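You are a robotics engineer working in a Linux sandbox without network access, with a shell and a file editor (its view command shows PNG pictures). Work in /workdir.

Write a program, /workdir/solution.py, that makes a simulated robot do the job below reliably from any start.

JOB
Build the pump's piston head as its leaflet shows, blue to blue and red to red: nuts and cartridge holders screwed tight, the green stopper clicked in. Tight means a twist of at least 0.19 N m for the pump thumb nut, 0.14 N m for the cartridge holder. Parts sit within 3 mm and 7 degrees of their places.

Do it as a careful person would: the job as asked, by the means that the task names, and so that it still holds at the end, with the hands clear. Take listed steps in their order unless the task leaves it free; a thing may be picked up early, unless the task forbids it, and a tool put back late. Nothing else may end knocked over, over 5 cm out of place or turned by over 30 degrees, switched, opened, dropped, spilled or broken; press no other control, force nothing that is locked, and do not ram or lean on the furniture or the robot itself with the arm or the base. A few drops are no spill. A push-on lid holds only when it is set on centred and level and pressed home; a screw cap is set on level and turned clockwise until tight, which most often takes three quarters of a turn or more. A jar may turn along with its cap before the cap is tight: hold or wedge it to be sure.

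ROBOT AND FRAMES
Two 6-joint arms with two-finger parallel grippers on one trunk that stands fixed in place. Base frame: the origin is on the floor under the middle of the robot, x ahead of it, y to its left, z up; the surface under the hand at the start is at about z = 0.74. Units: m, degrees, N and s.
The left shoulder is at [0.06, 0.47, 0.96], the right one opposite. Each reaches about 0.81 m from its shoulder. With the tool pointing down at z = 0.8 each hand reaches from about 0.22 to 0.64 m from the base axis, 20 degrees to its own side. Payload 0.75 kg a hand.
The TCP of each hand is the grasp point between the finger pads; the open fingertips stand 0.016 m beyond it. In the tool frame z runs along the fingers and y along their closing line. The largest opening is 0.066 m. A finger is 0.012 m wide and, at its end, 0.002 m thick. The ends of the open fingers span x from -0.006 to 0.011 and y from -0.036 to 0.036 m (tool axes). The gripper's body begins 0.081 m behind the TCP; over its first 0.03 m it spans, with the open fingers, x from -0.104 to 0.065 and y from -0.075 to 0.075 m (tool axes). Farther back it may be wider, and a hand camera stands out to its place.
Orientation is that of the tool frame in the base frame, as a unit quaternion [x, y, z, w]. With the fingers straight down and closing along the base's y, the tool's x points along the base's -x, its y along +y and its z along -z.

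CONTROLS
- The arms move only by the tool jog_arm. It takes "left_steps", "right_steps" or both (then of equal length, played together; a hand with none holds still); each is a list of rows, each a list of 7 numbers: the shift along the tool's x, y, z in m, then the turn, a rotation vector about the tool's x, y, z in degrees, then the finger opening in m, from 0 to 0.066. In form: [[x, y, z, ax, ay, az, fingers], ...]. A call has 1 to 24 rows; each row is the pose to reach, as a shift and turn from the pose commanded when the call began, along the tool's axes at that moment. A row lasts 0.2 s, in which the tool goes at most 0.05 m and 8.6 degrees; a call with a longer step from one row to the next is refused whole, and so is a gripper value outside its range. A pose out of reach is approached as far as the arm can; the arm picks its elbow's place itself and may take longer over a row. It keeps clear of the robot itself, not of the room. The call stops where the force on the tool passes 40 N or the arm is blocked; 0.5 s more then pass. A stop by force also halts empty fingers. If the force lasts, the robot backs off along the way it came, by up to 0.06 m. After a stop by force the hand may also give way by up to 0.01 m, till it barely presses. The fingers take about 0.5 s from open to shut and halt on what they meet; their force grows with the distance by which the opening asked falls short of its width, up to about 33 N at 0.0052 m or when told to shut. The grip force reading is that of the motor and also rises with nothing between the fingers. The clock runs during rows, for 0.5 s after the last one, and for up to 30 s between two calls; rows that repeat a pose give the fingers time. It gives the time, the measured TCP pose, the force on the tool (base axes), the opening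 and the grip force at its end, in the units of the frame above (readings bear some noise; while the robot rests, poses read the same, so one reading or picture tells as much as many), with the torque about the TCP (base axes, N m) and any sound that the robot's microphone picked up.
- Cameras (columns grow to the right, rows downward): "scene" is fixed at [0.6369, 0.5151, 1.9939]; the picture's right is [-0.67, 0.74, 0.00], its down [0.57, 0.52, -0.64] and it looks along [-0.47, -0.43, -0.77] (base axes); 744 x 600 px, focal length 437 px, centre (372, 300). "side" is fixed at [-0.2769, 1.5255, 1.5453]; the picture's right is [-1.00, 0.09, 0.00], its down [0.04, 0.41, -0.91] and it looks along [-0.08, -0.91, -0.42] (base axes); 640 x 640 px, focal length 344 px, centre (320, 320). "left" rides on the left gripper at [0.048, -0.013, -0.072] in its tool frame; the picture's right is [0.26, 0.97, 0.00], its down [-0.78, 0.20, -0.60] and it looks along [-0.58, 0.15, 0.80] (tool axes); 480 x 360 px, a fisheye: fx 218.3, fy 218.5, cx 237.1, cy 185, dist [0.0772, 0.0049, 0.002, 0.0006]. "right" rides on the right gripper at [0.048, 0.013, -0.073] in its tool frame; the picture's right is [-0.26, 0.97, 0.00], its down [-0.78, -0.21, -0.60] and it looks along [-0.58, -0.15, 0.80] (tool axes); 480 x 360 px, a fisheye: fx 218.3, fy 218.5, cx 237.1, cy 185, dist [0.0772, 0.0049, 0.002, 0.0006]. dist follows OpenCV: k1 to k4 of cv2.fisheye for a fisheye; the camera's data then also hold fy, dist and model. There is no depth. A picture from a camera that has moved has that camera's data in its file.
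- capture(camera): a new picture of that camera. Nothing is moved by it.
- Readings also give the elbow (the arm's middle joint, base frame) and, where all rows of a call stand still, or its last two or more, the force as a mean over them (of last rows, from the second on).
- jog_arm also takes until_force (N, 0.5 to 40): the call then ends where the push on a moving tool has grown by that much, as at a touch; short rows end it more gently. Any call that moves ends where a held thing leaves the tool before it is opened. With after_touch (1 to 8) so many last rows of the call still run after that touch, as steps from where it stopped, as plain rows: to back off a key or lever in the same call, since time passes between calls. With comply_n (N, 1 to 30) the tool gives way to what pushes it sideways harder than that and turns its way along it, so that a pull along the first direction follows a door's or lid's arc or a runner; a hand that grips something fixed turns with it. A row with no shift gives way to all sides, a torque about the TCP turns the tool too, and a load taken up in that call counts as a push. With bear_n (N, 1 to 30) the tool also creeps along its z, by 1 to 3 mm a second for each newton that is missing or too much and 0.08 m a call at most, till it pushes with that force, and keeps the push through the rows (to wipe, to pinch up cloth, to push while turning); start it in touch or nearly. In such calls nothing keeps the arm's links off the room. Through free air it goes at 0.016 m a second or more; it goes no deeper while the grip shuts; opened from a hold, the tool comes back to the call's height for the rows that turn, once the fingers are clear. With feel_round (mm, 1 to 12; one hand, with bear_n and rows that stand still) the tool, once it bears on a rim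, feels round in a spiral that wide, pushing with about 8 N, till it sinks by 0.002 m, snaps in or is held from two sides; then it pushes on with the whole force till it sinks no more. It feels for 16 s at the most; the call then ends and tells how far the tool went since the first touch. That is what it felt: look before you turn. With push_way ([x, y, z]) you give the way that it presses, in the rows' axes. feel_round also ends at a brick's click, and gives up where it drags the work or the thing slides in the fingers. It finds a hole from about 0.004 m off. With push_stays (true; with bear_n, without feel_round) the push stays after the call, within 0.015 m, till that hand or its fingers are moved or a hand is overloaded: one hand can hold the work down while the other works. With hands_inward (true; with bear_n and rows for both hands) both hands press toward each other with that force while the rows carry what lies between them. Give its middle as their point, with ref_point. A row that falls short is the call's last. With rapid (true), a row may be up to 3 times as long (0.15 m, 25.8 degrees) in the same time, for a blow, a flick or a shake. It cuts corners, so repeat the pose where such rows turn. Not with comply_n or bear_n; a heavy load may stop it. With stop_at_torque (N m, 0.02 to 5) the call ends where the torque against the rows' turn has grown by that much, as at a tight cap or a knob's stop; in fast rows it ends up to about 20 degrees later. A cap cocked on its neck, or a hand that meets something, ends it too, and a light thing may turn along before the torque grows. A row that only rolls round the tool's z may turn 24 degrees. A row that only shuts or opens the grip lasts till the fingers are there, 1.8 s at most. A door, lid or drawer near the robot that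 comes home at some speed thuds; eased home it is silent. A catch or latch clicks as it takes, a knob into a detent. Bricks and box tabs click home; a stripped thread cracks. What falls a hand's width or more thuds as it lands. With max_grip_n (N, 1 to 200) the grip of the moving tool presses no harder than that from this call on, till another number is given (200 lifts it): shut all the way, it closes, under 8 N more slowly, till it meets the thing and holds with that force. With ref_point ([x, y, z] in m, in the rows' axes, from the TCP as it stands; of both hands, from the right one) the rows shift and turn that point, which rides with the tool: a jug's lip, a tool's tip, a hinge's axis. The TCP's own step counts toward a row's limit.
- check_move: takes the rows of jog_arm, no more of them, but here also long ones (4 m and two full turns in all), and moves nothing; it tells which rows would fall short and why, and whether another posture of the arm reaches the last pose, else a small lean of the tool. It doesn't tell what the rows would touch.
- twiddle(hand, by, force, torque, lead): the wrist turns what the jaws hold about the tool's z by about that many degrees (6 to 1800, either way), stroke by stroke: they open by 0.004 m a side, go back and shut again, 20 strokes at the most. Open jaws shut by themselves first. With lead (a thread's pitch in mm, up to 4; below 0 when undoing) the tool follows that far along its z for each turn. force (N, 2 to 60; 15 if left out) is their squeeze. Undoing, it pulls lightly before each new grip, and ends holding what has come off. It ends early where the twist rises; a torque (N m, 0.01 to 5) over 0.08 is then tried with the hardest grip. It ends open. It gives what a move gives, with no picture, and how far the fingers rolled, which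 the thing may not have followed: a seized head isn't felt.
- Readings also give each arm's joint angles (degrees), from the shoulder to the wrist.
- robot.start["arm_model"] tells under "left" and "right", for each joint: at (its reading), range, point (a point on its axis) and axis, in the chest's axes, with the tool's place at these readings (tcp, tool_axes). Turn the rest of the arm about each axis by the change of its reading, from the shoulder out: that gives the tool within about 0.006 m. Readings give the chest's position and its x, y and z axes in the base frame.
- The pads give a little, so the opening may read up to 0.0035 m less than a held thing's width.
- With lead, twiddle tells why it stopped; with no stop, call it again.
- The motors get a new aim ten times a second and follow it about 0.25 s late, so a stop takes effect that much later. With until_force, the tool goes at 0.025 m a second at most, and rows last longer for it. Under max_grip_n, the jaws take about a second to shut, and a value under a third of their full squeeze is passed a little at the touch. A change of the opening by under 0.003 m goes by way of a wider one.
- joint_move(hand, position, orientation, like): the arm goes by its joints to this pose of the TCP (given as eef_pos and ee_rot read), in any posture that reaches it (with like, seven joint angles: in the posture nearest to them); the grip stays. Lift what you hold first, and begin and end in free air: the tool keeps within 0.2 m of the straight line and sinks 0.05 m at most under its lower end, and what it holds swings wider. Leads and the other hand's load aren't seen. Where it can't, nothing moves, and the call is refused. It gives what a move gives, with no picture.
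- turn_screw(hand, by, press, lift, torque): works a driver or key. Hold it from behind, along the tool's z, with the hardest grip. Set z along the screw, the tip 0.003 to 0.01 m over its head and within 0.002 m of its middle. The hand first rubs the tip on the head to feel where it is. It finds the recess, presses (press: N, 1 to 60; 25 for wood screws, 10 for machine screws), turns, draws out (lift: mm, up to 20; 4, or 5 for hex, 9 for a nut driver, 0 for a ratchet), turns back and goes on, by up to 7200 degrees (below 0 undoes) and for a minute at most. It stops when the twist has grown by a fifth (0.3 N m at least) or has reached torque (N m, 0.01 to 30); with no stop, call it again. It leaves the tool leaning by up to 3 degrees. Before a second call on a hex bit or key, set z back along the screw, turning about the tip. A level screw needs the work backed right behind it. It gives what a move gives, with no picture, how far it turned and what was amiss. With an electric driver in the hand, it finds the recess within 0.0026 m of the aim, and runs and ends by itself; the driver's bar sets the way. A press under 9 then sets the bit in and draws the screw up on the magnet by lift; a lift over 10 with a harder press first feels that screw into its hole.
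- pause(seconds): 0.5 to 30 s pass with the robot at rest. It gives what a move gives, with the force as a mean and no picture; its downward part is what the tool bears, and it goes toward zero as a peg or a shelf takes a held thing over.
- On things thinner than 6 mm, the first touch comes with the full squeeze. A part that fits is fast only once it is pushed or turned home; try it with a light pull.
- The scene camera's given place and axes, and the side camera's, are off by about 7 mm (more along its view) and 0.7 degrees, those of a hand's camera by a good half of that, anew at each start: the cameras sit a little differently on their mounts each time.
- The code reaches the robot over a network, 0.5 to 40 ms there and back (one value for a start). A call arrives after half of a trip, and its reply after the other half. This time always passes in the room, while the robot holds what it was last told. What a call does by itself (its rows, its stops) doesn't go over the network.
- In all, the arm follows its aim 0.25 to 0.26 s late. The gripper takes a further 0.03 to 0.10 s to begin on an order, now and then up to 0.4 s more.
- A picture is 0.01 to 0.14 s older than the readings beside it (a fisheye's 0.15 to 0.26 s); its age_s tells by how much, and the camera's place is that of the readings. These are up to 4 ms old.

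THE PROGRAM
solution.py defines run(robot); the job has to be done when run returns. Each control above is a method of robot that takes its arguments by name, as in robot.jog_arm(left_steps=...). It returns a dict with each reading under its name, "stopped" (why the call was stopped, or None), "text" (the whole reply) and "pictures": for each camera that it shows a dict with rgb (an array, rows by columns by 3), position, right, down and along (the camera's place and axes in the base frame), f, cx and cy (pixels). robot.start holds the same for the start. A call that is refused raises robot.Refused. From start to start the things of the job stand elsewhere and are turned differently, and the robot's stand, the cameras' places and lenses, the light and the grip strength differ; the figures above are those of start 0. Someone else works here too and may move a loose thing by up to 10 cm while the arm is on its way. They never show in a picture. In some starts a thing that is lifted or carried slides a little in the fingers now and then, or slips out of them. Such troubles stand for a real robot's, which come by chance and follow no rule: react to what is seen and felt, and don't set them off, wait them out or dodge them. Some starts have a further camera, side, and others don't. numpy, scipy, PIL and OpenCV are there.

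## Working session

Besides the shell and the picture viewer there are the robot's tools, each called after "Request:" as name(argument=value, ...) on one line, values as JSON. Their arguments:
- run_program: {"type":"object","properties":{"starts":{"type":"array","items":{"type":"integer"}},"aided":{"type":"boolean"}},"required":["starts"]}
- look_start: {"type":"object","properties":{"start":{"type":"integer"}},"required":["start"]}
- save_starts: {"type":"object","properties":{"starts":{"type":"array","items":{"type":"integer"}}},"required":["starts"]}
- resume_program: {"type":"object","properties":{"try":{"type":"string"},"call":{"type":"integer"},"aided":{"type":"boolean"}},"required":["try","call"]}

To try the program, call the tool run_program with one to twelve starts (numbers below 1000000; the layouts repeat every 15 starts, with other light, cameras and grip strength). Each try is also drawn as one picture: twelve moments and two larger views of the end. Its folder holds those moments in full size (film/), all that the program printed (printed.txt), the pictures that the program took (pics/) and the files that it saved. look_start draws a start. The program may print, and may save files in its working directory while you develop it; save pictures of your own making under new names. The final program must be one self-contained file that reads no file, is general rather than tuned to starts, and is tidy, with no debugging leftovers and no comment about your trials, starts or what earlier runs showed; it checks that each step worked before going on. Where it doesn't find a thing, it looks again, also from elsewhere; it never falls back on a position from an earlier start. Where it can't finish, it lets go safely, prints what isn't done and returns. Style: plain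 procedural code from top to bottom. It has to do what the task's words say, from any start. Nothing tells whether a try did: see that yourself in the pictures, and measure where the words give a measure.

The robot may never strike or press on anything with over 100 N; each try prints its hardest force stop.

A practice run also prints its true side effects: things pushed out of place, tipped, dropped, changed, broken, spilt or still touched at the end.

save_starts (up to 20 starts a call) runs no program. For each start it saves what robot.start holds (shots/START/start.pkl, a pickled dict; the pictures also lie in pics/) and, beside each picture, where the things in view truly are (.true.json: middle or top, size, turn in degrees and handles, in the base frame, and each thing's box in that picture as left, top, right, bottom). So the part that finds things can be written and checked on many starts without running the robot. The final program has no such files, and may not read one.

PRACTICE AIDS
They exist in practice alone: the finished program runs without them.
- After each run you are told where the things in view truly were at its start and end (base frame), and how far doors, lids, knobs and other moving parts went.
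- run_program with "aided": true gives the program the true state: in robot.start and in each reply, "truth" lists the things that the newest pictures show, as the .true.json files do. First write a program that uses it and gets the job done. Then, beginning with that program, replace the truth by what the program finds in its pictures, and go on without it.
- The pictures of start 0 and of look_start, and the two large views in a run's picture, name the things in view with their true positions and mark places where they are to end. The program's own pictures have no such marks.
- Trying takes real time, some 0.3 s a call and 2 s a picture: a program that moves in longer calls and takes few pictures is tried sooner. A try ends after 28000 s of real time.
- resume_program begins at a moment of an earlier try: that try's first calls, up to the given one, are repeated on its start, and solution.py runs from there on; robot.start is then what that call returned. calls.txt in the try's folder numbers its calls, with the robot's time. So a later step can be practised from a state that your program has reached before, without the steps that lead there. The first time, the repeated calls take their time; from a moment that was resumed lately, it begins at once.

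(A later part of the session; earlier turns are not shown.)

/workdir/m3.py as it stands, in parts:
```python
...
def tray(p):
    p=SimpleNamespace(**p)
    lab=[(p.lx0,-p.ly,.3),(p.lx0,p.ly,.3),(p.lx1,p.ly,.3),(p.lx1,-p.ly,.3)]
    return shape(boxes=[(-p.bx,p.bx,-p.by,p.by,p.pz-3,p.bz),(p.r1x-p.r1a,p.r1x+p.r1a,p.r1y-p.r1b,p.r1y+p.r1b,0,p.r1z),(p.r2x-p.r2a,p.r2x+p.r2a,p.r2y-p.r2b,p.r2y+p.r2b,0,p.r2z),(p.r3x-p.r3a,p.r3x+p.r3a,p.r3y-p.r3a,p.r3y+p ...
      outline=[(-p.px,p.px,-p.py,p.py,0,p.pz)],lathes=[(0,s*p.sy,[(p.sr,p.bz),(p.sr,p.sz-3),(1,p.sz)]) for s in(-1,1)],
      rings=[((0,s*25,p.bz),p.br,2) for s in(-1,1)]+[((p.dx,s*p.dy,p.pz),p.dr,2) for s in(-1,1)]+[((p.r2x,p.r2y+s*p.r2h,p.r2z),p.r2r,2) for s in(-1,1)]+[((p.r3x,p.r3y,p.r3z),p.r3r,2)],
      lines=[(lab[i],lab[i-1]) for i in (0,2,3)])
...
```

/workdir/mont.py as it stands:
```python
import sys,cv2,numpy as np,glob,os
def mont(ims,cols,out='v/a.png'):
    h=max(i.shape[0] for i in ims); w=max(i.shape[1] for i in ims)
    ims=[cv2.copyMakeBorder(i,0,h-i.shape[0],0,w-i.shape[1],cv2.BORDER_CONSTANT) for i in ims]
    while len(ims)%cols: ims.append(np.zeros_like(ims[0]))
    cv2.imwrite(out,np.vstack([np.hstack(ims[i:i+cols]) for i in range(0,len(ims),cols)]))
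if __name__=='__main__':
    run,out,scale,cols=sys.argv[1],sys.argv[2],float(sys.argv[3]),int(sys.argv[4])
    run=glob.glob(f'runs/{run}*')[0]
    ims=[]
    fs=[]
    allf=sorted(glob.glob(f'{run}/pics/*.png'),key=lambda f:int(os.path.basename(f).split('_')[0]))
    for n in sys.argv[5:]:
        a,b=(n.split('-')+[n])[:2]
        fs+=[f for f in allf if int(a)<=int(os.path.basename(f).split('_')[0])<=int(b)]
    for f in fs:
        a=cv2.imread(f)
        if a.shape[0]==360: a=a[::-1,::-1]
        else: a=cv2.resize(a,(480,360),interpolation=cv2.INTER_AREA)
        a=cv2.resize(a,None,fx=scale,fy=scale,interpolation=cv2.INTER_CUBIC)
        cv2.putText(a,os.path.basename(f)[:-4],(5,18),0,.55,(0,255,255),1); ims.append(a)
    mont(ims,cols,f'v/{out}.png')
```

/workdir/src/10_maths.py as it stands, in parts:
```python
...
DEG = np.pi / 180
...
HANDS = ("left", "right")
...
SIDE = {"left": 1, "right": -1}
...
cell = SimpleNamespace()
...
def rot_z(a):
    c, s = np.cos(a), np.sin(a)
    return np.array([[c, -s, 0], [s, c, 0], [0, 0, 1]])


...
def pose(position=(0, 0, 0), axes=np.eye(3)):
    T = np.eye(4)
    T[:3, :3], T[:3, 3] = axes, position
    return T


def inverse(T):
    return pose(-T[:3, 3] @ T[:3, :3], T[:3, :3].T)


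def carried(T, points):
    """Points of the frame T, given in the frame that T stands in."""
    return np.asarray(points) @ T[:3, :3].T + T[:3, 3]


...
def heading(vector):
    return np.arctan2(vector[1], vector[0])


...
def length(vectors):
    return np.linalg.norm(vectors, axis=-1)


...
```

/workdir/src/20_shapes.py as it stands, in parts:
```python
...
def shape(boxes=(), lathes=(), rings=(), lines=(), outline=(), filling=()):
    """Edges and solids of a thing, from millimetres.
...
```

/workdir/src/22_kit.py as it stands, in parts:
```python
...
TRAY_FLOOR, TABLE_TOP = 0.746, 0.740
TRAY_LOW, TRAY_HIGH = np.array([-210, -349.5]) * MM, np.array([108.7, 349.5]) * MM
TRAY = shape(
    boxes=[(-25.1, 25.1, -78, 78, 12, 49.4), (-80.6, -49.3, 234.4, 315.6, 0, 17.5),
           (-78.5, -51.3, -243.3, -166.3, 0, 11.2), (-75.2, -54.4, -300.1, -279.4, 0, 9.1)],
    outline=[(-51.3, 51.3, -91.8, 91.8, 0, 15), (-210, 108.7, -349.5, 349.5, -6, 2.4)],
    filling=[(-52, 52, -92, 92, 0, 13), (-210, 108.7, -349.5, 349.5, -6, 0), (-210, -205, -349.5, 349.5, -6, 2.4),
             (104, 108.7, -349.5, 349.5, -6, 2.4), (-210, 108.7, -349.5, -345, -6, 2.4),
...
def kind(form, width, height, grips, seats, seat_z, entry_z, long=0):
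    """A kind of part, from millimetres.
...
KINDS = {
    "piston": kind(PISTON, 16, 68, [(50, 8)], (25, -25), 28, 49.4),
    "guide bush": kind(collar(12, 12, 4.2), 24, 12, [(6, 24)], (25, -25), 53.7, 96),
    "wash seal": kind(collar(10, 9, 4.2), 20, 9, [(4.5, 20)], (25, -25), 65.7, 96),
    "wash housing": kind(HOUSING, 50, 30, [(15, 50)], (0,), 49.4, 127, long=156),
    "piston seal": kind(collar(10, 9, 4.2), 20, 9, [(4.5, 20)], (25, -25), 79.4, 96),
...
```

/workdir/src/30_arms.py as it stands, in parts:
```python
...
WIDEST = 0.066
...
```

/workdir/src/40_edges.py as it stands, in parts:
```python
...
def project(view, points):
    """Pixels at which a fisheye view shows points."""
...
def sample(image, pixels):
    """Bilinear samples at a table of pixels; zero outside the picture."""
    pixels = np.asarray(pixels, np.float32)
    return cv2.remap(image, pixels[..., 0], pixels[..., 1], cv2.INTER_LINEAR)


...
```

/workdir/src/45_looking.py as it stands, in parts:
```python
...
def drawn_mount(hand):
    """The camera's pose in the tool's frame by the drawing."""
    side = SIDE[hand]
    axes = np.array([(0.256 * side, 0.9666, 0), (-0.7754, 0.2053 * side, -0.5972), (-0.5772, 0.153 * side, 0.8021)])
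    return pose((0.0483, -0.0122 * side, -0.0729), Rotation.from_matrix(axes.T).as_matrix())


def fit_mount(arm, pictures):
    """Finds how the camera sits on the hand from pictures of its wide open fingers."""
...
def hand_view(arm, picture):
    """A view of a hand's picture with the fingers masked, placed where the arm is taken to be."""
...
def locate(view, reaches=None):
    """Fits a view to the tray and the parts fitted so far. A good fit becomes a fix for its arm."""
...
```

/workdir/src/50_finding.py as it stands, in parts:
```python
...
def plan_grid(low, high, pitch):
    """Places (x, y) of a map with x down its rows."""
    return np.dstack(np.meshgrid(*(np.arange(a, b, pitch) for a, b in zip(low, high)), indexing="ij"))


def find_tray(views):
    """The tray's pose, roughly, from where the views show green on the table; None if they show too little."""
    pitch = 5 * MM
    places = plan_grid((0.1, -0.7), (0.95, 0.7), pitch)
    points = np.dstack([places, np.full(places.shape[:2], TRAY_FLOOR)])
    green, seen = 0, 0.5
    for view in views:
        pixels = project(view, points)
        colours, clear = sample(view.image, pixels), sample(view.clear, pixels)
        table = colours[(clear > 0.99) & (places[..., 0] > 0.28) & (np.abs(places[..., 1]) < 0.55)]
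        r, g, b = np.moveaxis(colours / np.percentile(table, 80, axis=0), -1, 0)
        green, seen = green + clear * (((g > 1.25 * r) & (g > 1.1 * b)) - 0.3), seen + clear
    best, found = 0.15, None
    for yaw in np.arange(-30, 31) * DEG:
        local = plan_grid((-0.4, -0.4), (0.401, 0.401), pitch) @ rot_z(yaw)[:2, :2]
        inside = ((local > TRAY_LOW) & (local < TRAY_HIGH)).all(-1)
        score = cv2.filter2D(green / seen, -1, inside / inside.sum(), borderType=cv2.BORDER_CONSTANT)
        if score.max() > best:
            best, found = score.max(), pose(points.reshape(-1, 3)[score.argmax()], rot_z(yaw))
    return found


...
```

Request:
run_program(starts=[2,8,9,10,11,12,13,14])

```text
start 2: the program ran to its end; ended at 3 s after 4 calls; force stops 0; side effects: none; picture: runs/013_start2/film.png
truly, at the start (base frame, m): pump piston middle [0.49, 0.4, 0.78], turned -90.0 degrees; guide bush middle [0.401, 0.378, 0.752], turned 53.0 degrees; wash seal middle [0.331, 0.289, 0.744], turned 12.0 degrees; piston seal middle [0.308, 0.008, 0.744], turned 41.0 degrees; pump piston middle [0.49, 0.35, 0.78], turned -90.0 degrees; guide bush middle [0.313, 0.24, 0.746], turned -9.0 degrees; wash seal middle [0.639, 0.346, 0.75], turned -137.0 degrees; piston seal middle [0.313, 0.364, 0.744], turned 170.0 degrees; wash housing middle [0.577, 0.336, 0.761], turned 89.0 degrees; pump head middle [0.582, -0.172, 0.767], turned -137.0 degrees; inlet check cartridge middle [0.499, -0.298, 0.756], turned -47.0 degrees; outlet check cartridge middle [0.474, -0.226, 0.762], turned -146.0 degrees; pump thumb nut middle [0.403, 0.314, 0.754], turned 125.0 degrees; cartridge holder middle [0.409, -0.124, 0.765], turned -15.0 degrees; pump thumb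 nut middle [0.36, -0.008, 0.754], turned 169.0 degrees; cartridge holder middle [0.416, 0.054, 0.765], turned 149.0 degrees
truly, at the end (base frame, m): pump piston middle [0.49, 0.4, 0.78], turned -90.0 degrees; guide bush middle [0.401, 0.378, 0.752], turned 53.0 degrees; wash seal middle [0.331, 0.289, 0.744], turned 12.0 degrees; piston seal middle [0.308, 0.008, 0.744], turned 41.0 degrees; pump piston middle [0.49, 0.35, 0.78], turned -90.0 degrees; guide bush middle [0.313, 0.24, 0.746], turned -9.0 degrees; wash seal middle [0.639, 0.346, 0.75], turned -137.0 degrees; piston seal middle [0.313, 0.364, 0.744], turned 170.0 degrees; wash housing middle [0.577, 0.336, 0.761], turned 89.0 degrees; pump head middle [0.582, -0.172, 0.767], turned -137.0 degrees; inlet check cartridge middle [0.499, -0.298, 0.756], turned -47.0 degrees; outlet check cartridge middle [0.474, -0.226, 0.762], turned -146.0 degrees; pump thumb nut middle [0.403, 0.314, 0.754], turned 125.0 degrees; cartridge holder middle [0.409, -0.124, 0.765], turned -15.0 degrees; pump thumb nut middle [0.36, -0.008, 0.754], turned 169.0 degrees; cartridge holder middle [0.416, 0.054, 0.765], turned 149.0 degrees

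start 8: the program ran to its end; ended at 2 s after 4 calls; force stops 0; side effects: none; picture: runs/013_start8/film.png
truly, at the start (base frame, m): pump piston middle [0.44, 0.3, 0.78], turned -90.0 degrees; guide bush middle [0.38, -0.032, 0.752], turned -140.0 degrees; wash seal middle [0.279, 0.075, 0.744], turned 157.0 degrees; piston seal middle [0.317, 0.035, 0.75], turned -170.0 degrees; pump piston middle [0.44, 0.25, 0.78], turned -90.0 degrees; guide bush middle [0.47, -0.132, 0.752], turned -113.0 degrees; wash seal middle [0.351, 0.389, 0.744], turned -62.0 degrees; piston seal middle [0.596, 0.089, 0.75], turned 19.0 degrees; wash housing middle [0.551, 0.248, 0.761], turned -104.0 degrees; pump head middle [0.54, -0.225, 0.767], turned -90.0 degrees; inlet check cartridge middle [0.47, -0.264, 0.762], turned 96.0 degrees; outlet check cartridge middle [0.491, -0.297, 0.762], turned -70.0 degrees; pump thumb nut middle [0.327, -0.081, 0.754], turned 1.0 degrees; cartridge holder middle [0.415, -0.108, 0.765], turned -52.0 degrees; pump thumb nut middle [0.318, -0.262, 0.754], turned 140.0 degrees; cartridge holder middle [0.28, -0.166, 0.759], turned -157.0 degrees
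truly, at the end (base frame, m): pump piston middle [0.44, 0.3, 0.78], turned -90.0 degrees; guide bush middle [0.38, -0.032, 0.752], turned -140.0 degrees; wash seal middle [0.279, 0.075, 0.744], turned 157.0 degrees; piston seal middle [0.317, 0.035, 0.75], turned -170.0 degrees; pump piston middle [0.44, 0.25, 0.78], turned -90.0 degrees; guide bush middle [0.47, -0.132, 0.752], turned -113.0 degrees; wash seal middle [0.351, 0.389, 0.744], turned -62.0 degrees; piston seal middle [0.596, 0.089, 0.75], turned 19.0 degrees; wash housing middle [0.551, 0.248, 0.761], turned -104.0 degrees; pump head middle [0.54, -0.225, 0.767], turned -90.0 degrees; inlet check cartridge middle [0.47, -0.264, 0.762], turned 96.0 degrees; outlet check cartridge middle [0.491, -0.297, 0.762], turned -70.0 degrees; pump thumb nut middle [0.327, -0.081, 0.754], turned 1.0 degrees; cartridge holder middle [0.415, -0.108, 0.765], turned -52.0 degrees; pump thumb nut middle [0.318, -0.262, 0.754], turned 140.0 degrees; cartridge holder middle [0.28, -0.166, 0.759], turned -157.0 degrees

start 9: the program ran to its end; ended at 2 s after 4 calls; force stops 0; side effects: none; picture: runs/013_start9/film.png
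truly, at the start (base frame, m): pump piston middle [0.44, 0.25, 0.78], turned -90.0 degrees; guide bush middle [0.324, -0.042, 0.752], turned -18.0 degrees; wash seal middle [0.505, 0.221, 0.75], turned 79.0 degrees; piston seal middle [0.349, 0.164, 0.75], turned 83.0 degrees; pump piston middle [0.44, 0.2, 0.78], turned -90.0 degrees; guide bush middle [0.418, -0.171, 0.752], turned 93.0 degrees; wash seal middle [0.31, 0.275, 0.75], turned 117.0 degrees; piston seal middle [0.425, -0.027, 0.75], turned 105.0 degrees; wash housing middle [0.521, 0.101, 0.761], turned -1.0 degrees; pump head middle [0.54, -0.275, 0.767], turned -90.0 degrees; inlet check cartridge middle [0.264, -0.103, 0.756], turned -6.0 degrees; outlet check cartridge middle [0.463, -0.17, 0.762], turned -179.0 degrees; pump thumb nut middle [0.327, -0.257, 0.754], turned -18.0 degrees; cartridge holder middle [0.376, -0.094, 0.765], turned -74.0 degrees; pump thumb nut middle [0.375, -0.372, 0.754], turned 165.0 degrees; cartridge holder middle [0.404, -0.215, 0.765], turned -70.0 degrees
truly, at the end (base frame, m): pump piston middle [0.44, 0.25, 0.78], turned -90.0 degrees; guide bush middle [0.324, -0.042, 0.752], turned -18.0 degrees; wash seal middle [0.505, 0.221, 0.75], turned 79.0 degrees; piston seal middle [0.349, 0.164, 0.75], turned 83.0 degrees; pump piston middle [0.44, 0.2, 0.78], turned -90.0 degrees; guide bush middle [0.418, -0.171, 0.752], turned 93.0 degrees; wash seal middle [0.31, 0.275, 0.75], turned 117.0 degrees; piston seal middle [0.425, -0.027, 0.75], turned 105.0 degrees; wash housing middle [0.521, 0.101, 0.761], turned -1.0 degrees; pump head middle [0.54, -0.275, 0.767], turned -90.0 degrees; inlet check cartridge middle [0.264, -0.103, 0.756], turned -6.0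 degrees; outlet check cartridge middle [0.463, -0.17, 0.762], turned -179.0 degrees; pump thumb nut middle [0.327, -0.257, 0.754], turned -18.0 degrees; cartridge holder middle [0.376, -0.094, 0.765], turned -74.0 degrees; pump thumb nut middle [0.375, -0.372, 0.754], turned 165.0 degrees; cartridge holder middle [0.404, -0.215, 0.765], turned -70.0 degrees

start 10: the program ran to its end; ended at 2 s after 4 calls; force stops 0; side effects: none; picture: runs/013_start10/film.png
truly, at the start (base frame, m): pump piston middle [0.49, 0.3, 0.78], turned -90.0 degrees; guide bush middle [0.365, -0.001, 0.752], turned -118.0 degrees; wash seal middle [0.397, 0.249, 0.75], turned 85.0 degrees; piston seal middle [0.632, 0.397, 0.744], turned 40.0 degrees; pump piston middle [0.49, 0.25, 0.78], turned -90.0 degrees; guide bush middle [0.313, -0.174, 0.746], turned 135.0 degrees; wash seal middle [0.52, 0.176, 0.75], turned 77.0 degrees; piston seal middle [0.412, 0.385, 0.744], turned 109.0 degrees; wash housing middle [0.59, 0.225, 0.761], turned -90.0 degrees; pump head middle [0.59, -0.225, 0.767], turned -90.0 degrees; inlet check cartridge middle [0.358, -0.242, 0.762], turned -28.0 degrees; outlet check cartridge middle [0.717, -0.262, 0.756], turned 17.0 degrees; pump thumb nut middle [0.408, 0.199, 0.754], turned 10.0 degrees; cartridge holder middle [0.382, -0.111, 0.765], turned -70.0 degrees; pump thumb nut middle [0.365, 0.297, 0.754], turned -80.0 degrees; cartridge holder middle [0.464, -0.269, 0.765], turned 135.0 degrees
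truly, at the end (base frame, m): pump piston middle [0.49, 0.3, 0.78], turned -90.0 degrees; guide bush middle [0.365, -0.001, 0.752], turned -118.0 degrees; wash seal middle [0.397, 0.249, 0.75], turned 85.0 degrees; piston seal middle [0.632, 0.397, 0.744], turned 40.0 degrees; pump piston middle [0.49, 0.25, 0.78], turned -90.0 degrees; guide bush middle [0.313, -0.174, 0.746], turned 135.0 degrees; wash seal middle [0.52, 0.176, 0.75], turned 77.0 degrees; piston seal middle [0.412, 0.385, 0.744], turned 109.0 degrees; wash housing middle [0.59, 0.225, 0.761], turned -90.0 degrees; pump head middle [0.59, -0.225, 0.767], turned -90.0 degrees; inlet check cartridge middle [0.358, -0.242, 0.762], turned -28.0 degrees; outlet check cartridge middle [0.717, -0.262, 0.756], turned 17.0 degrees; pump thumb nut middle [0.408, 0.199, 0.754], turned 10.0 degrees; cartridge holder middle [0.382, -0.111, 0.765], turned -70.0 degrees; pump thumb nut middle [0.365, 0.297, 0.754], turned -80.0 degrees; cartridge holder middle [0.464, -0.269, 0.765], turned 135.0 degrees

start 11: the program ran to its end; ended at 49 s after 43 calls; force stops 0; side effects: none; picture: runs/013_start11/film.png
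truly, at the start (base frame, m): pump piston middle [0.44, 0.4, 0.78], turned -90.0 degrees; guide bush middle [0.338, 0.084, 0.752], turned -89.0 degrees; wash seal middle [0.404, 0.292, 0.75], turned -79.0 degrees; piston seal middle [0.276, 0.227, 0.744], turned -8.0 degrees; pump piston middle [0.44, 0.35, 0.78], turned -90.0 degrees; guide bush middle [0.383, 0.429, 0.752], turned -151.0 degrees; wash seal middle [0.353, 0.522, 0.744], turned 174.0 degrees; piston seal middle [0.413, 0.206, 0.75], turned -95.0 degrees; wash housing middle [0.54, 0.325, 0.761], turned -90.0 degrees; pump head middle [0.578, -0.114, 0.767], turned 94.0 degrees; inlet check cartridge middle [0.348, -0.033, 0.762], turned -169.0 degrees; outlet check cartridge middle [0.342, -0.115, 0.762], turned 81.0 degrees; pump thumb nut middle [0.395, -0.213, 0.754], turned -85.0 degrees; cartridge holder middle [0.511, -0.121, 0.765], turned 36.0 degrees; pump thumb nut middle [0.322, 0.175, 0.754], turned -1.0 degrees; cartridge holder middle [0.269, 0.137, 0.759], turned 68.0 degrees
truly, at the end (base frame, m): pump piston middle [0.44, 0.4, 0.78], turned -90.0 degrees; guide bush middle [0.338, 0.084, 0.752], turned -89.0 degrees; wash seal middle [0.404, 0.292, 0.75], turned -79.0 degrees; piston seal middle [0.276, 0.227, 0.744], turned -8.0 degrees; pump piston middle [0.44, 0.35, 0.78], turned -90.0 degrees; guide bush middle [0.383, 0.429, 0.752], turned -151.0 degrees; wash seal middle [0.353, 0.522, 0.744], turned 174.0 degrees; piston seal middle [0.413, 0.206, 0.75], turned -95.0 degrees; wash housing middle [0.54, 0.325, 0.761], turned -90.0 degrees; pump head middle [0.578, -0.114, 0.767], turned 94.0 degrees; inlet check cartridge middle [0.348, -0.033, 0.762], turned -169.0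 degrees; outlet check cartridge middle [0.342, -0.115, 0.762], turned 81.0 degrees; pump thumb nut middle [0.395, -0.213, 0.754], turned -85.0 degrees; cartridge holder middle [0.511, -0.121, 0.765], turned 36.0 degrees; pump thumb nut middle [0.322, 0.175, 0.754], turned -1.0 degrees; cartridge holder middle [0.269, 0.137, 0.759], turned 68.0 degrees

start 12: the program ran to its end; ended at 2 s after 4 calls; force stops 0; side effects: none; picture: runs/013_start12/film.png
truly, at the start (base frame, m): pump piston middle [0.44, 0.3, 0.78], turned -90.0 degrees; guide bush middle [0.267, 0.168, 0.746], turned 165.0 degrees; wash seal middle [0.596, 0.155, 0.75], turned -65.0 degrees; piston seal middle [0.428, 0.125, 0.75], turned 179.0 degrees; pump piston middle [0.44, 0.25, 0.78], turned -90.0 degrees; guide bush middle [0.261, 0.283, 0.746], turned -21.0 degrees; wash seal middle [0.263, 0.04, 0.744], turned -81.0 degrees; piston seal middle [0.314, 0.232, 0.75], turned 75.0 degrees; wash housing middle [0.524, 0.194, 0.761], turned 75.0 degrees; pump head middle [0.54, -0.225, 0.767], turned -90.0 degrees; inlet check cartridge middle [0.271, -0.148, 0.756], turned 174.0 degrees; outlet check cartridge middle [0.47, -0.288, 0.762], turned 138.0 degrees; pump thumb nut middle [0.317, -0.011, 0.754], turned 123.0 degrees; cartridge holder middle [0.335, -0.11, 0.765], turned 2.0 degrees; pump thumb nut middle [0.329, 0.173, 0.754], turned -98.0 degrees; cartridge holder middle [0.359, -0.327, 0.765], turned -99.0 degrees
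truly, at the end (base frame, m): pump piston middle [0.44, 0.3, 0.78], turned -90.0 degrees; guide bush middle [0.267, 0.168, 0.746], turned 165.0 degrees; wash seal middle [0.596, 0.155, 0.75], turned -65.0 degrees; piston seal middle [0.428, 0.125, 0.75], turned 179.0 degrees; pump piston middle [0.44, 0.25, 0.78], turned -90.0 degrees; guide bush middle [0.261, 0.283, 0.746], turned -21.0 degrees; wash seal middle [0.263, 0.04, 0.744], turned -81.0 degrees; piston seal middle [0.314, 0.232, 0.75], turned 75.0 degrees; wash housing middle [0.524, 0.194, 0.761], turned 75.0 degrees; pump head middle [0.54, -0.225, 0.767], turned -90.0 degrees; inlet check cartridge middle [0.271, -0.148, 0.756], turned 174.0 degrees; outlet check cartridge middle [0.47, -0.288, 0.762], turned 138.0 degrees; pump thumb nut middle [0.317, -0.011, 0.754], turned 123.0 degrees; cartridge holder middle [0.335, -0.11, 0.765], turned 2.0 degrees; pump thumb nut middle [0.329, 0.173, 0.754], turned -98.0 degrees; cartridge holder middle [0.359, -0.327, 0.765], turned -99.0 degrees

start 13: the program ran to its end; ended at 2 s after 4 calls; force stops 0; side effects: none; picture: runs/013_start13/film.png
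truly, at the start (base frame, m): pump piston middle [0.49, 0.25, 0.78], turned -90.0 degrees; guide bush middle [0.387, 0.021, 0.752], turned -151.0 degrees; wash seal middle [0.375, 0.252, 0.75], turned 36.0 degrees; piston seal middle [0.563, 0.282, 0.75], turned -62.0 degrees; pump piston middle [0.49, 0.2, 0.78], turned -90.0 degrees; guide bush middle [0.449, 0.104, 0.752], turned -59.0 degrees; wash seal middle [0.521, 0.359, 0.744], turned -104.0 degrees; piston seal middle [0.361, 0.1, 0.75], turned 71.0 degrees; wash housing middle [0.59, 0.175, 0.761], turned -90.0 degrees; pump head middle [0.59, -0.275, 0.767], turned -90.0 degrees; inlet check cartridge middle [0.418, -0.285, 0.762], turned 104.0 degrees; outlet check cartridge middle [0.43, -0.325, 0.762], turned 106.0 degrees; pump thumb nut middle [0.325, -0.194, 0.748], turned 4.0 degrees; cartridge holder middle [0.378, -0.308, 0.765], turned -76.0 degrees; pump thumb nut middle [0.647, -0.201, 0.754], turned 179.0 degrees; cartridge holder middle [0.37, -0.242, 0.765], turned -114.0 degrees
truly, at the end (base frame, m): pump piston middle [0.49, 0.25, 0.78], turned -90.0 degrees; guide bush middle [0.387, 0.021, 0.752], turned -151.0 degrees; wash seal middle [0.375, 0.252, 0.75], turned 36.0 degrees; piston seal middle [0.563, 0.282, 0.75], turned -62.0 degrees; pump piston middle [0.49, 0.2, 0.78], turned -90.0 degrees; wash seal middle [0.521, 0.359, 0.744], turned -104.0 degrees; piston seal middle [0.361, 0.1, 0.75], turned 71.0 degrees; wash housing middle [0.59, 0.175, 0.761], turned -90.0 degrees; pump head middle [0.59, -0.275, 0.767], turned -90.0 degrees; inlet check cartridge middle [0.418, -0.285, 0.762], turned 104.0 degrees; outlet check cartridge middle [0.43, -0.325, 0.762], turned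 106.0 degrees; pump thumb nut middle [0.325, -0.194, 0.748], turned 4.0 degrees; cartridge holder middle [0.378, -0.308, 0.765], turned -76.0 degrees; pump thumb nut middle [0.647, -0.201, 0.754], turned 179.0 degrees; cartridge holder middle [0.37, -0.242, 0.765], turned -114.0 degrees; purge stopper middle [0.399, -0.032, 0.776], turned 105.0 degrees

start 14: the program ran to its end; ended at 3 s after 4 calls; force stops 0; side effects: none; picture: runs/013_start14/film.png
truly, at the start (base frame, m): pump piston middle [0.49, 0.35, 0.78], turned -90.0 degrees; guide bush middle [0.412, 0.447, 0.746], turned 44.0 degrees; wash seal middle [0.442, 0.275, 0.75], turned 141.0 degrees; piston seal middle [0.454, 0.047, 0.75], turned -119.0 degrees; pump piston middle [0.49, 0.3, 0.78], turned -90.0 degrees; guide bush middle [0.362, 0.223, 0.752], turned -153.0 degrees; wash seal middle [0.642, 0.237, 0.75], turned -172.0 degrees; piston seal middle [0.466, -0.07, 0.75], turned 2.0 degrees; wash housing middle [0.59, 0.275, 0.761], turned -90.0 degrees; pump head middle [0.58, -0.146, 0.767], turned 52.0 degrees; inlet check cartridge middle [0.388, -0.091, 0.762], turned 176.0 degrees; outlet check cartridge middle [0.606, -0.282, 0.762], turned -72.0 degrees; pump thumb nut middle [0.401, 0.178, 0.754], turned -173.0 degrees; cartridge holder middle [0.441, -0.262, 0.765], turned 147.0 degrees; pump thumb nut middle [0.333, -0.028, 0.75], turned -120.0 degrees; cartridge holder middle [0.33, -0.08, 0.759], turned 50.0 degrees
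truly, at the end (base frame, m): pump piston middle [0.49, 0.35, 0.78], turned -90.0 degrees; guide bush middle [0.412, 0.447, 0.746], turned 44.0 degrees; wash seal middle [0.442, 0.275, 0.75], turned 141.0 degrees; piston seal middle [0.454, 0.047, 0.75], turned -119.0 degrees; pump piston middle [0.49, 0.3, 0.78], turned -90.0 degrees; guide bush middle [0.362, 0.223, 0.752], turned -153.0 degrees; wash seal middle [0.642, 0.237, 0.75], turned -172.0 degrees; piston seal middle [0.466, -0.07, 0.75], turned 2.0 degrees; wash housing middle [0.59, 0.275, 0.761], turned -90.0 degrees; pump head middle [0.58, -0.146, 0.767], turned 52.0 degrees; inlet check cartridge middle [0.388, -0.091, 0.762], turned 176.0 degrees; outlet check cartridge middle [0.606, -0.282, 0.762], turned -72.0 degrees; pump thumb nut middle [0.401, 0.178, 0.754], turned -173.0 degrees; cartridge holder middle [0.441, -0.262, 0.765], turned 147.0 degrees; pump thumb nut middle [0.333, -0.028, 0.75], turned -120.0 degrees; cartridge holder middle [0.33, -0.08, 0.759], turned 50.0 degrees
```

```bash
cd /workdir && cat > off.py <<'E'
# offline helpers: loads src + dev
import glob,pickle,json,os,sys,time
exec('\n'.join(open(f).read() for f in sorted(glob.glob('/workdir/src/*.py'))),globals())
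exec(open('/workdir/dev.py').read(),globals())
from mont import mont
def fresh():
    cell.arms = {h: SimpleNamespace(hand=h, shoulder=np.array([.06, .47 * SIDE[h], .96]), fixes=[], lags=np.zeros((2, 6)), asked=WIDEST, load=None, mount=drawn_mount(h)) for h in HANDS}
    cell.tray = SimpleNamespace(T=np.eye(4), shape=TRAY); cell.parts=[]
def rview(r):
    a=cell.arms[r[0]]; a.q=r[1]; a.opening=r[2]; return hand_view(a,r[3])
def recs(n): return pickle.load(open(sorted(glob.glob(f'/workdir/runs/*_start{n}/rec.pkl'))[-1],'rb'))
BASES={0:(505,0),1:(505,0),4:(505,0),7:(505,0),8:(505,0),12:(505,0),2:(555,100),3:(555,50),14:(555,50),5:(555,0),10:(555,0),6:(605,-100),9:(505,-50),11:(505,100),13:(555,-50)}
E
cat > t1.py <<'E'
from off import *
for n in range(15):
    fresh(); out=[]
    for r in recs(n)[:4]:
        v=rview(r); places = plan_grid((0.1, -0.7), (0.95, 0.7), .005); px=project(v,np.dstack([places, np.full(places.shape[:2], TRAY_FLOOR)]))
        c,cl=sample(v.image,px),sample(v.clear,px)
        w=np.percentile(c[(cl > 0.99) & (places[..., 0] > 0.28) & (np.abs(places[..., 1]) < 0.55)],80,axis=0)
        l=places-np.array(BASES[n])/1000; m=(cl>.99)&((l>TRAY_LOW)&(l<TRAY_HIGH)).all(-1); t=np.median(c[m]/w,0)
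        out.append('%s %.2f %.2f %.2f'%(w.astype(int),t[1],t[1]/t[0],t[1]/t[2]))
    print(n,' | '.join(out))
E
python3 t1.py
```

```text
0 [190 184 176] 0.57 1.29 1.15 | [184 178 166] 0.55 1.32 1.12 | [185 177 158] 0.57 1.35 1.08 | [156 149 136] 0.63 1.36 1.11
1 [151 147 140] 0.58 1.31 1.16 | [167 161 149] 0.57 1.34 1.13 | [232 224 201] 0.58 1.33 1.08 | [226 218 196] 0.59 1.33 1.08
2 [186 160 135] 0.57 1.32 1.09 | [187 158 130] 0.57 1.35 1.07 | [179 179 167] 0.59 1.32 1.11 | [168 167 156] 0.62 1.34 1.10
3 [187 187 180] 0.58 1.29 1.13 | [181 181 173] 0.60 1.31 1.13 | [239 228 213] 0.67 1.30 1.08 | [202 194 182] 0.68 1.26 1.09
4 [206 200 177] 0.54 1.30 1.07 | [195 190 170] 0.56 1.31 1.06 | [196 177 158] 0.62 1.32 1.11 | [170 153 135] 0.63 1.33 1.11
5 [179 185 187] 0.56 1.31 1.12 | [161 167 169] 0.54 1.32 1.11 | [182 185 179] 0.55 1.33 1.10 | [193 195 188] 0.58 1.33 1.10
6 [235 232 223] 0.60 1.26 1.17 | [239 235 222] 0.58 1.24 1.15 | [199 190 167] 0.61 1.31 1.12 | [213 203 175] 0.58 1.31 1.11
7 [169 164 155] 0.53 1.33 1.14 | [183 179 169] 0.54 1.33 1.15 | [144 139 121] 0.58 1.37 1.06 | [146 142 124] 0.59 1.36 1.06
8 [181 170 160] 0.56 1.31 1.15 | [191 179 168] 0.57 1.33 1.14 | [193 177 154] 0.59 1.31 1.07 | [181 165 146] 0.60 1.33 1.08
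9 [158 158 150] 0.58 1.36 1.12 | [160 163 155] 0.55 1.34 1.13 | [147 135 115] 0.64 1.33 1.10 | [139 127 108] 0.66 1.34 1.10
10 [178 186 189] 0.53 1.31 1.14 | [181 188 191] 0.54 1.31 1.13 | [231 220 207] 0.70 1.29 1.10 | [217 207 194] 0.69 1.29 1.09
11 [175 171 163] 0.62 1.31 1.15 | [166 161 152] 0.64 1.33 1.14 | [181 168 156] 0.65 1.39 1.11 | [203 188 176] 0.67 1.40 1.11
12 [202 190 180] 0.58 1.37 1.14 | [183 182 174] 0.56 1.31 1.15 | [181 171 157] 0.67 1.36 1.11 | [176 164 148] 0.66 1.39 1.09
13 [218 221 215] 0.51 1.28 1.16 | [233 236 229] 0.53 1.27 1.14 | [188 187 170] 0.61 1.38 1.05 | [165 166 151] 0.57 1.35 1.07
14 [174 184 182] 0.54 1.33 1.14 | [191 203 200] 0.57 1.33 1.12 | [213 220 215] 0.70 1.22 1.09 | [197 200 195] 0.74 1.22 1.07
```

```bash
cd /workdir && sed -i 's/(g > 1.25 \* r) & (g > 1.1 \* b)/(g > 1.14 * r) \& (g > 0.97 * b)/' src/50_finding.py && cat >> off.py <<'E'
NAMES = {'pump piston': 'piston', 'pump thumb nut': 'thumb nut', 'inlet check cartridge': 'inlet cartridge', 'outlet check cartridge': 'outlet cartridge', 'purge stopper': 'stopper'}
EXTRA={0:('stopper',.587,-.084,.746),1:('thumb nut',.559,.149,.746),3:('stopper',.46,-.203,.746),6:('stopper',.508,-.5,.74),13:('stopper',.399,-.032,.746)}
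def truth(n):
    th=json.load(open(f'/workdir/shots/{n%15}/pics/000_scene.true.json'))['things']; out=[]
    B=cell.tray.T@inverse(pose((*np.array(BASES[n%15])/1000,.746)))
    if n%15 in EXTRA: e=EXTRA[n%15]; th.append(dict(name=e[0],centre=e[1:],foot_top_z=[e[3]],yaw=0,tilt=0))
    for t in th:
        m=NAMES.get(t['name'],t['name'])
        out.append(SimpleNamespace(name=m,kind=KINDS[m],shape=KINDS[m].shape,fitted=False,tilt=t['tilt'],T=B@pose([*t['centre'][:2],t['foot_top_z'][0]],rot_z((t['yaw']+90)*DEG*bool(KINDS[m].long)))))
    return out
def surveyed(n,redo=False):
    f=f'/tmp/sv{n}.pkl'; R=recs(n); fresh(); views=[]
    if os.path.exists(f) and not redo:
        cell.tray.T,m,Cs=pickle.load(open(f,'rb'))
        for h in HANDS: cell.arms[h].mount=m[h]
        for r,C in zip(R[4:],Cs): v=rview(r); v.C=C; v.located=True; views.append(v)
        return views
    fit_mount(cell.arms['left'],[R[0][3],R[1][3]]); fit_mount(cell.arms['right'],[R[2][3],R[3][3]])
    cell.tray.T=find_tray([rview(r) for r in R[:4]])
    for r in R[4:]:
        v=rview(r); locate(v,None if v.arm.fixes else (40,16,8,3)); views.append(v)
    pickle.dump((cell.tray.T,{h:cell.arms[h].mount for h in HANDS},[v.C for v in views]),open(f,'wb')); return views
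E
cat > t2.py <<'E'
from off import *
rows=[];mos=[]
for n in range(15):
    views=surveyed(n); print(n,cell.tray.T[:2,3]*1000-BASES[n],heading(cell.tray.T[:3,0])/DEG,end='; ')
    if not views: continue
    for v in views:
        pl=plan_grid((-.24,-.45),(.11,.45),.01); px=project(v,carried(cell.tray.T,np.dstack([pl,0*pl[...,0]]))); ins=((pl>TRAY_LOW)&(pl<TRAY_HIGH)).all(-1)
        v.white=np.median((sample(v.image,px)/np.where(ins[...,None],(.44,.58,.52),1))[sample(v.clear,px)>.99],0); v.tint=(v.image/v.white).astype('f4')
    pl=plan_grid((-.33,-.6),(.4,.6),.002); P=carried(cell.tray.T,np.dstack([pl,0*pl[...,0]-.006])); S=0;W=1e-9
    for v in views:
        px=project(v,P); w=sample(v.clear,px)/length(P-v.C[:3,3])**8; S=S+w[...,None]*sample(v.tint,px); W=W+w[...,None]
    mos.append(np.clip(S/W*190,0,255).astype('u1')[::-1,::-1,::-1].copy())
    row=[]
    for name in ['guide bush','wash seal','piston seal','thumb nut','inlet cartridge','outlet cartridge','cartridge holder','cartridge holder2','stopper','piston']:
        ps=[p for p in truth(n) if p.name==name.rstrip('2')]
        if not ps: row+=[np.zeros((90,90,3),'u1')]*2; continue
        p=ps[-1 if name[-1]=='2' else 0]; c=carried(p.T,(0,0,p.kind.height/2))
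        vs=sorted([v for v in views if sample(v.clear,project(v,c)[None,None])[0,0]>.99],key=lambda v:length(v.C[:3,3]-c))
        for v in (vs[0],vs[min(2,len(vs)-1)]): row.append(cv2.resize(cv2.getRectSubPix(np.clip(v.tint*190,0,255).astype('u1'),(45,45),tuple(project(v,c))),None,fx=2,fy=2)[::-1,::-1,::-1])
    rows+=row
mont(rows,20); mont(mos,3,'v/b.png')
E
python3 t2.py
```

```text
0 [15. 10.] 0.0; 1 [-10.  -5.] 0.0; 2 [ 0. 35.] -3.0; 3 [ 0. -5.] 0.0; 4 [ 0. 20.] 4.0; 5 [-20.  -5.] 3.0; 6 [-5. 25.] 0.0; 7 [ 0. 20.] -1.0; 8 [-5. -5.] -1.0; 9 [-5.  5.] 3.0; 10 [-10.  -5.] 5.0; 11 [15.  0.] -2.0; 12 [-10.   0.] 2.0; 13 [ -5. -10.] -5.0; 14 [ -5. -10.] -1.0; 
```

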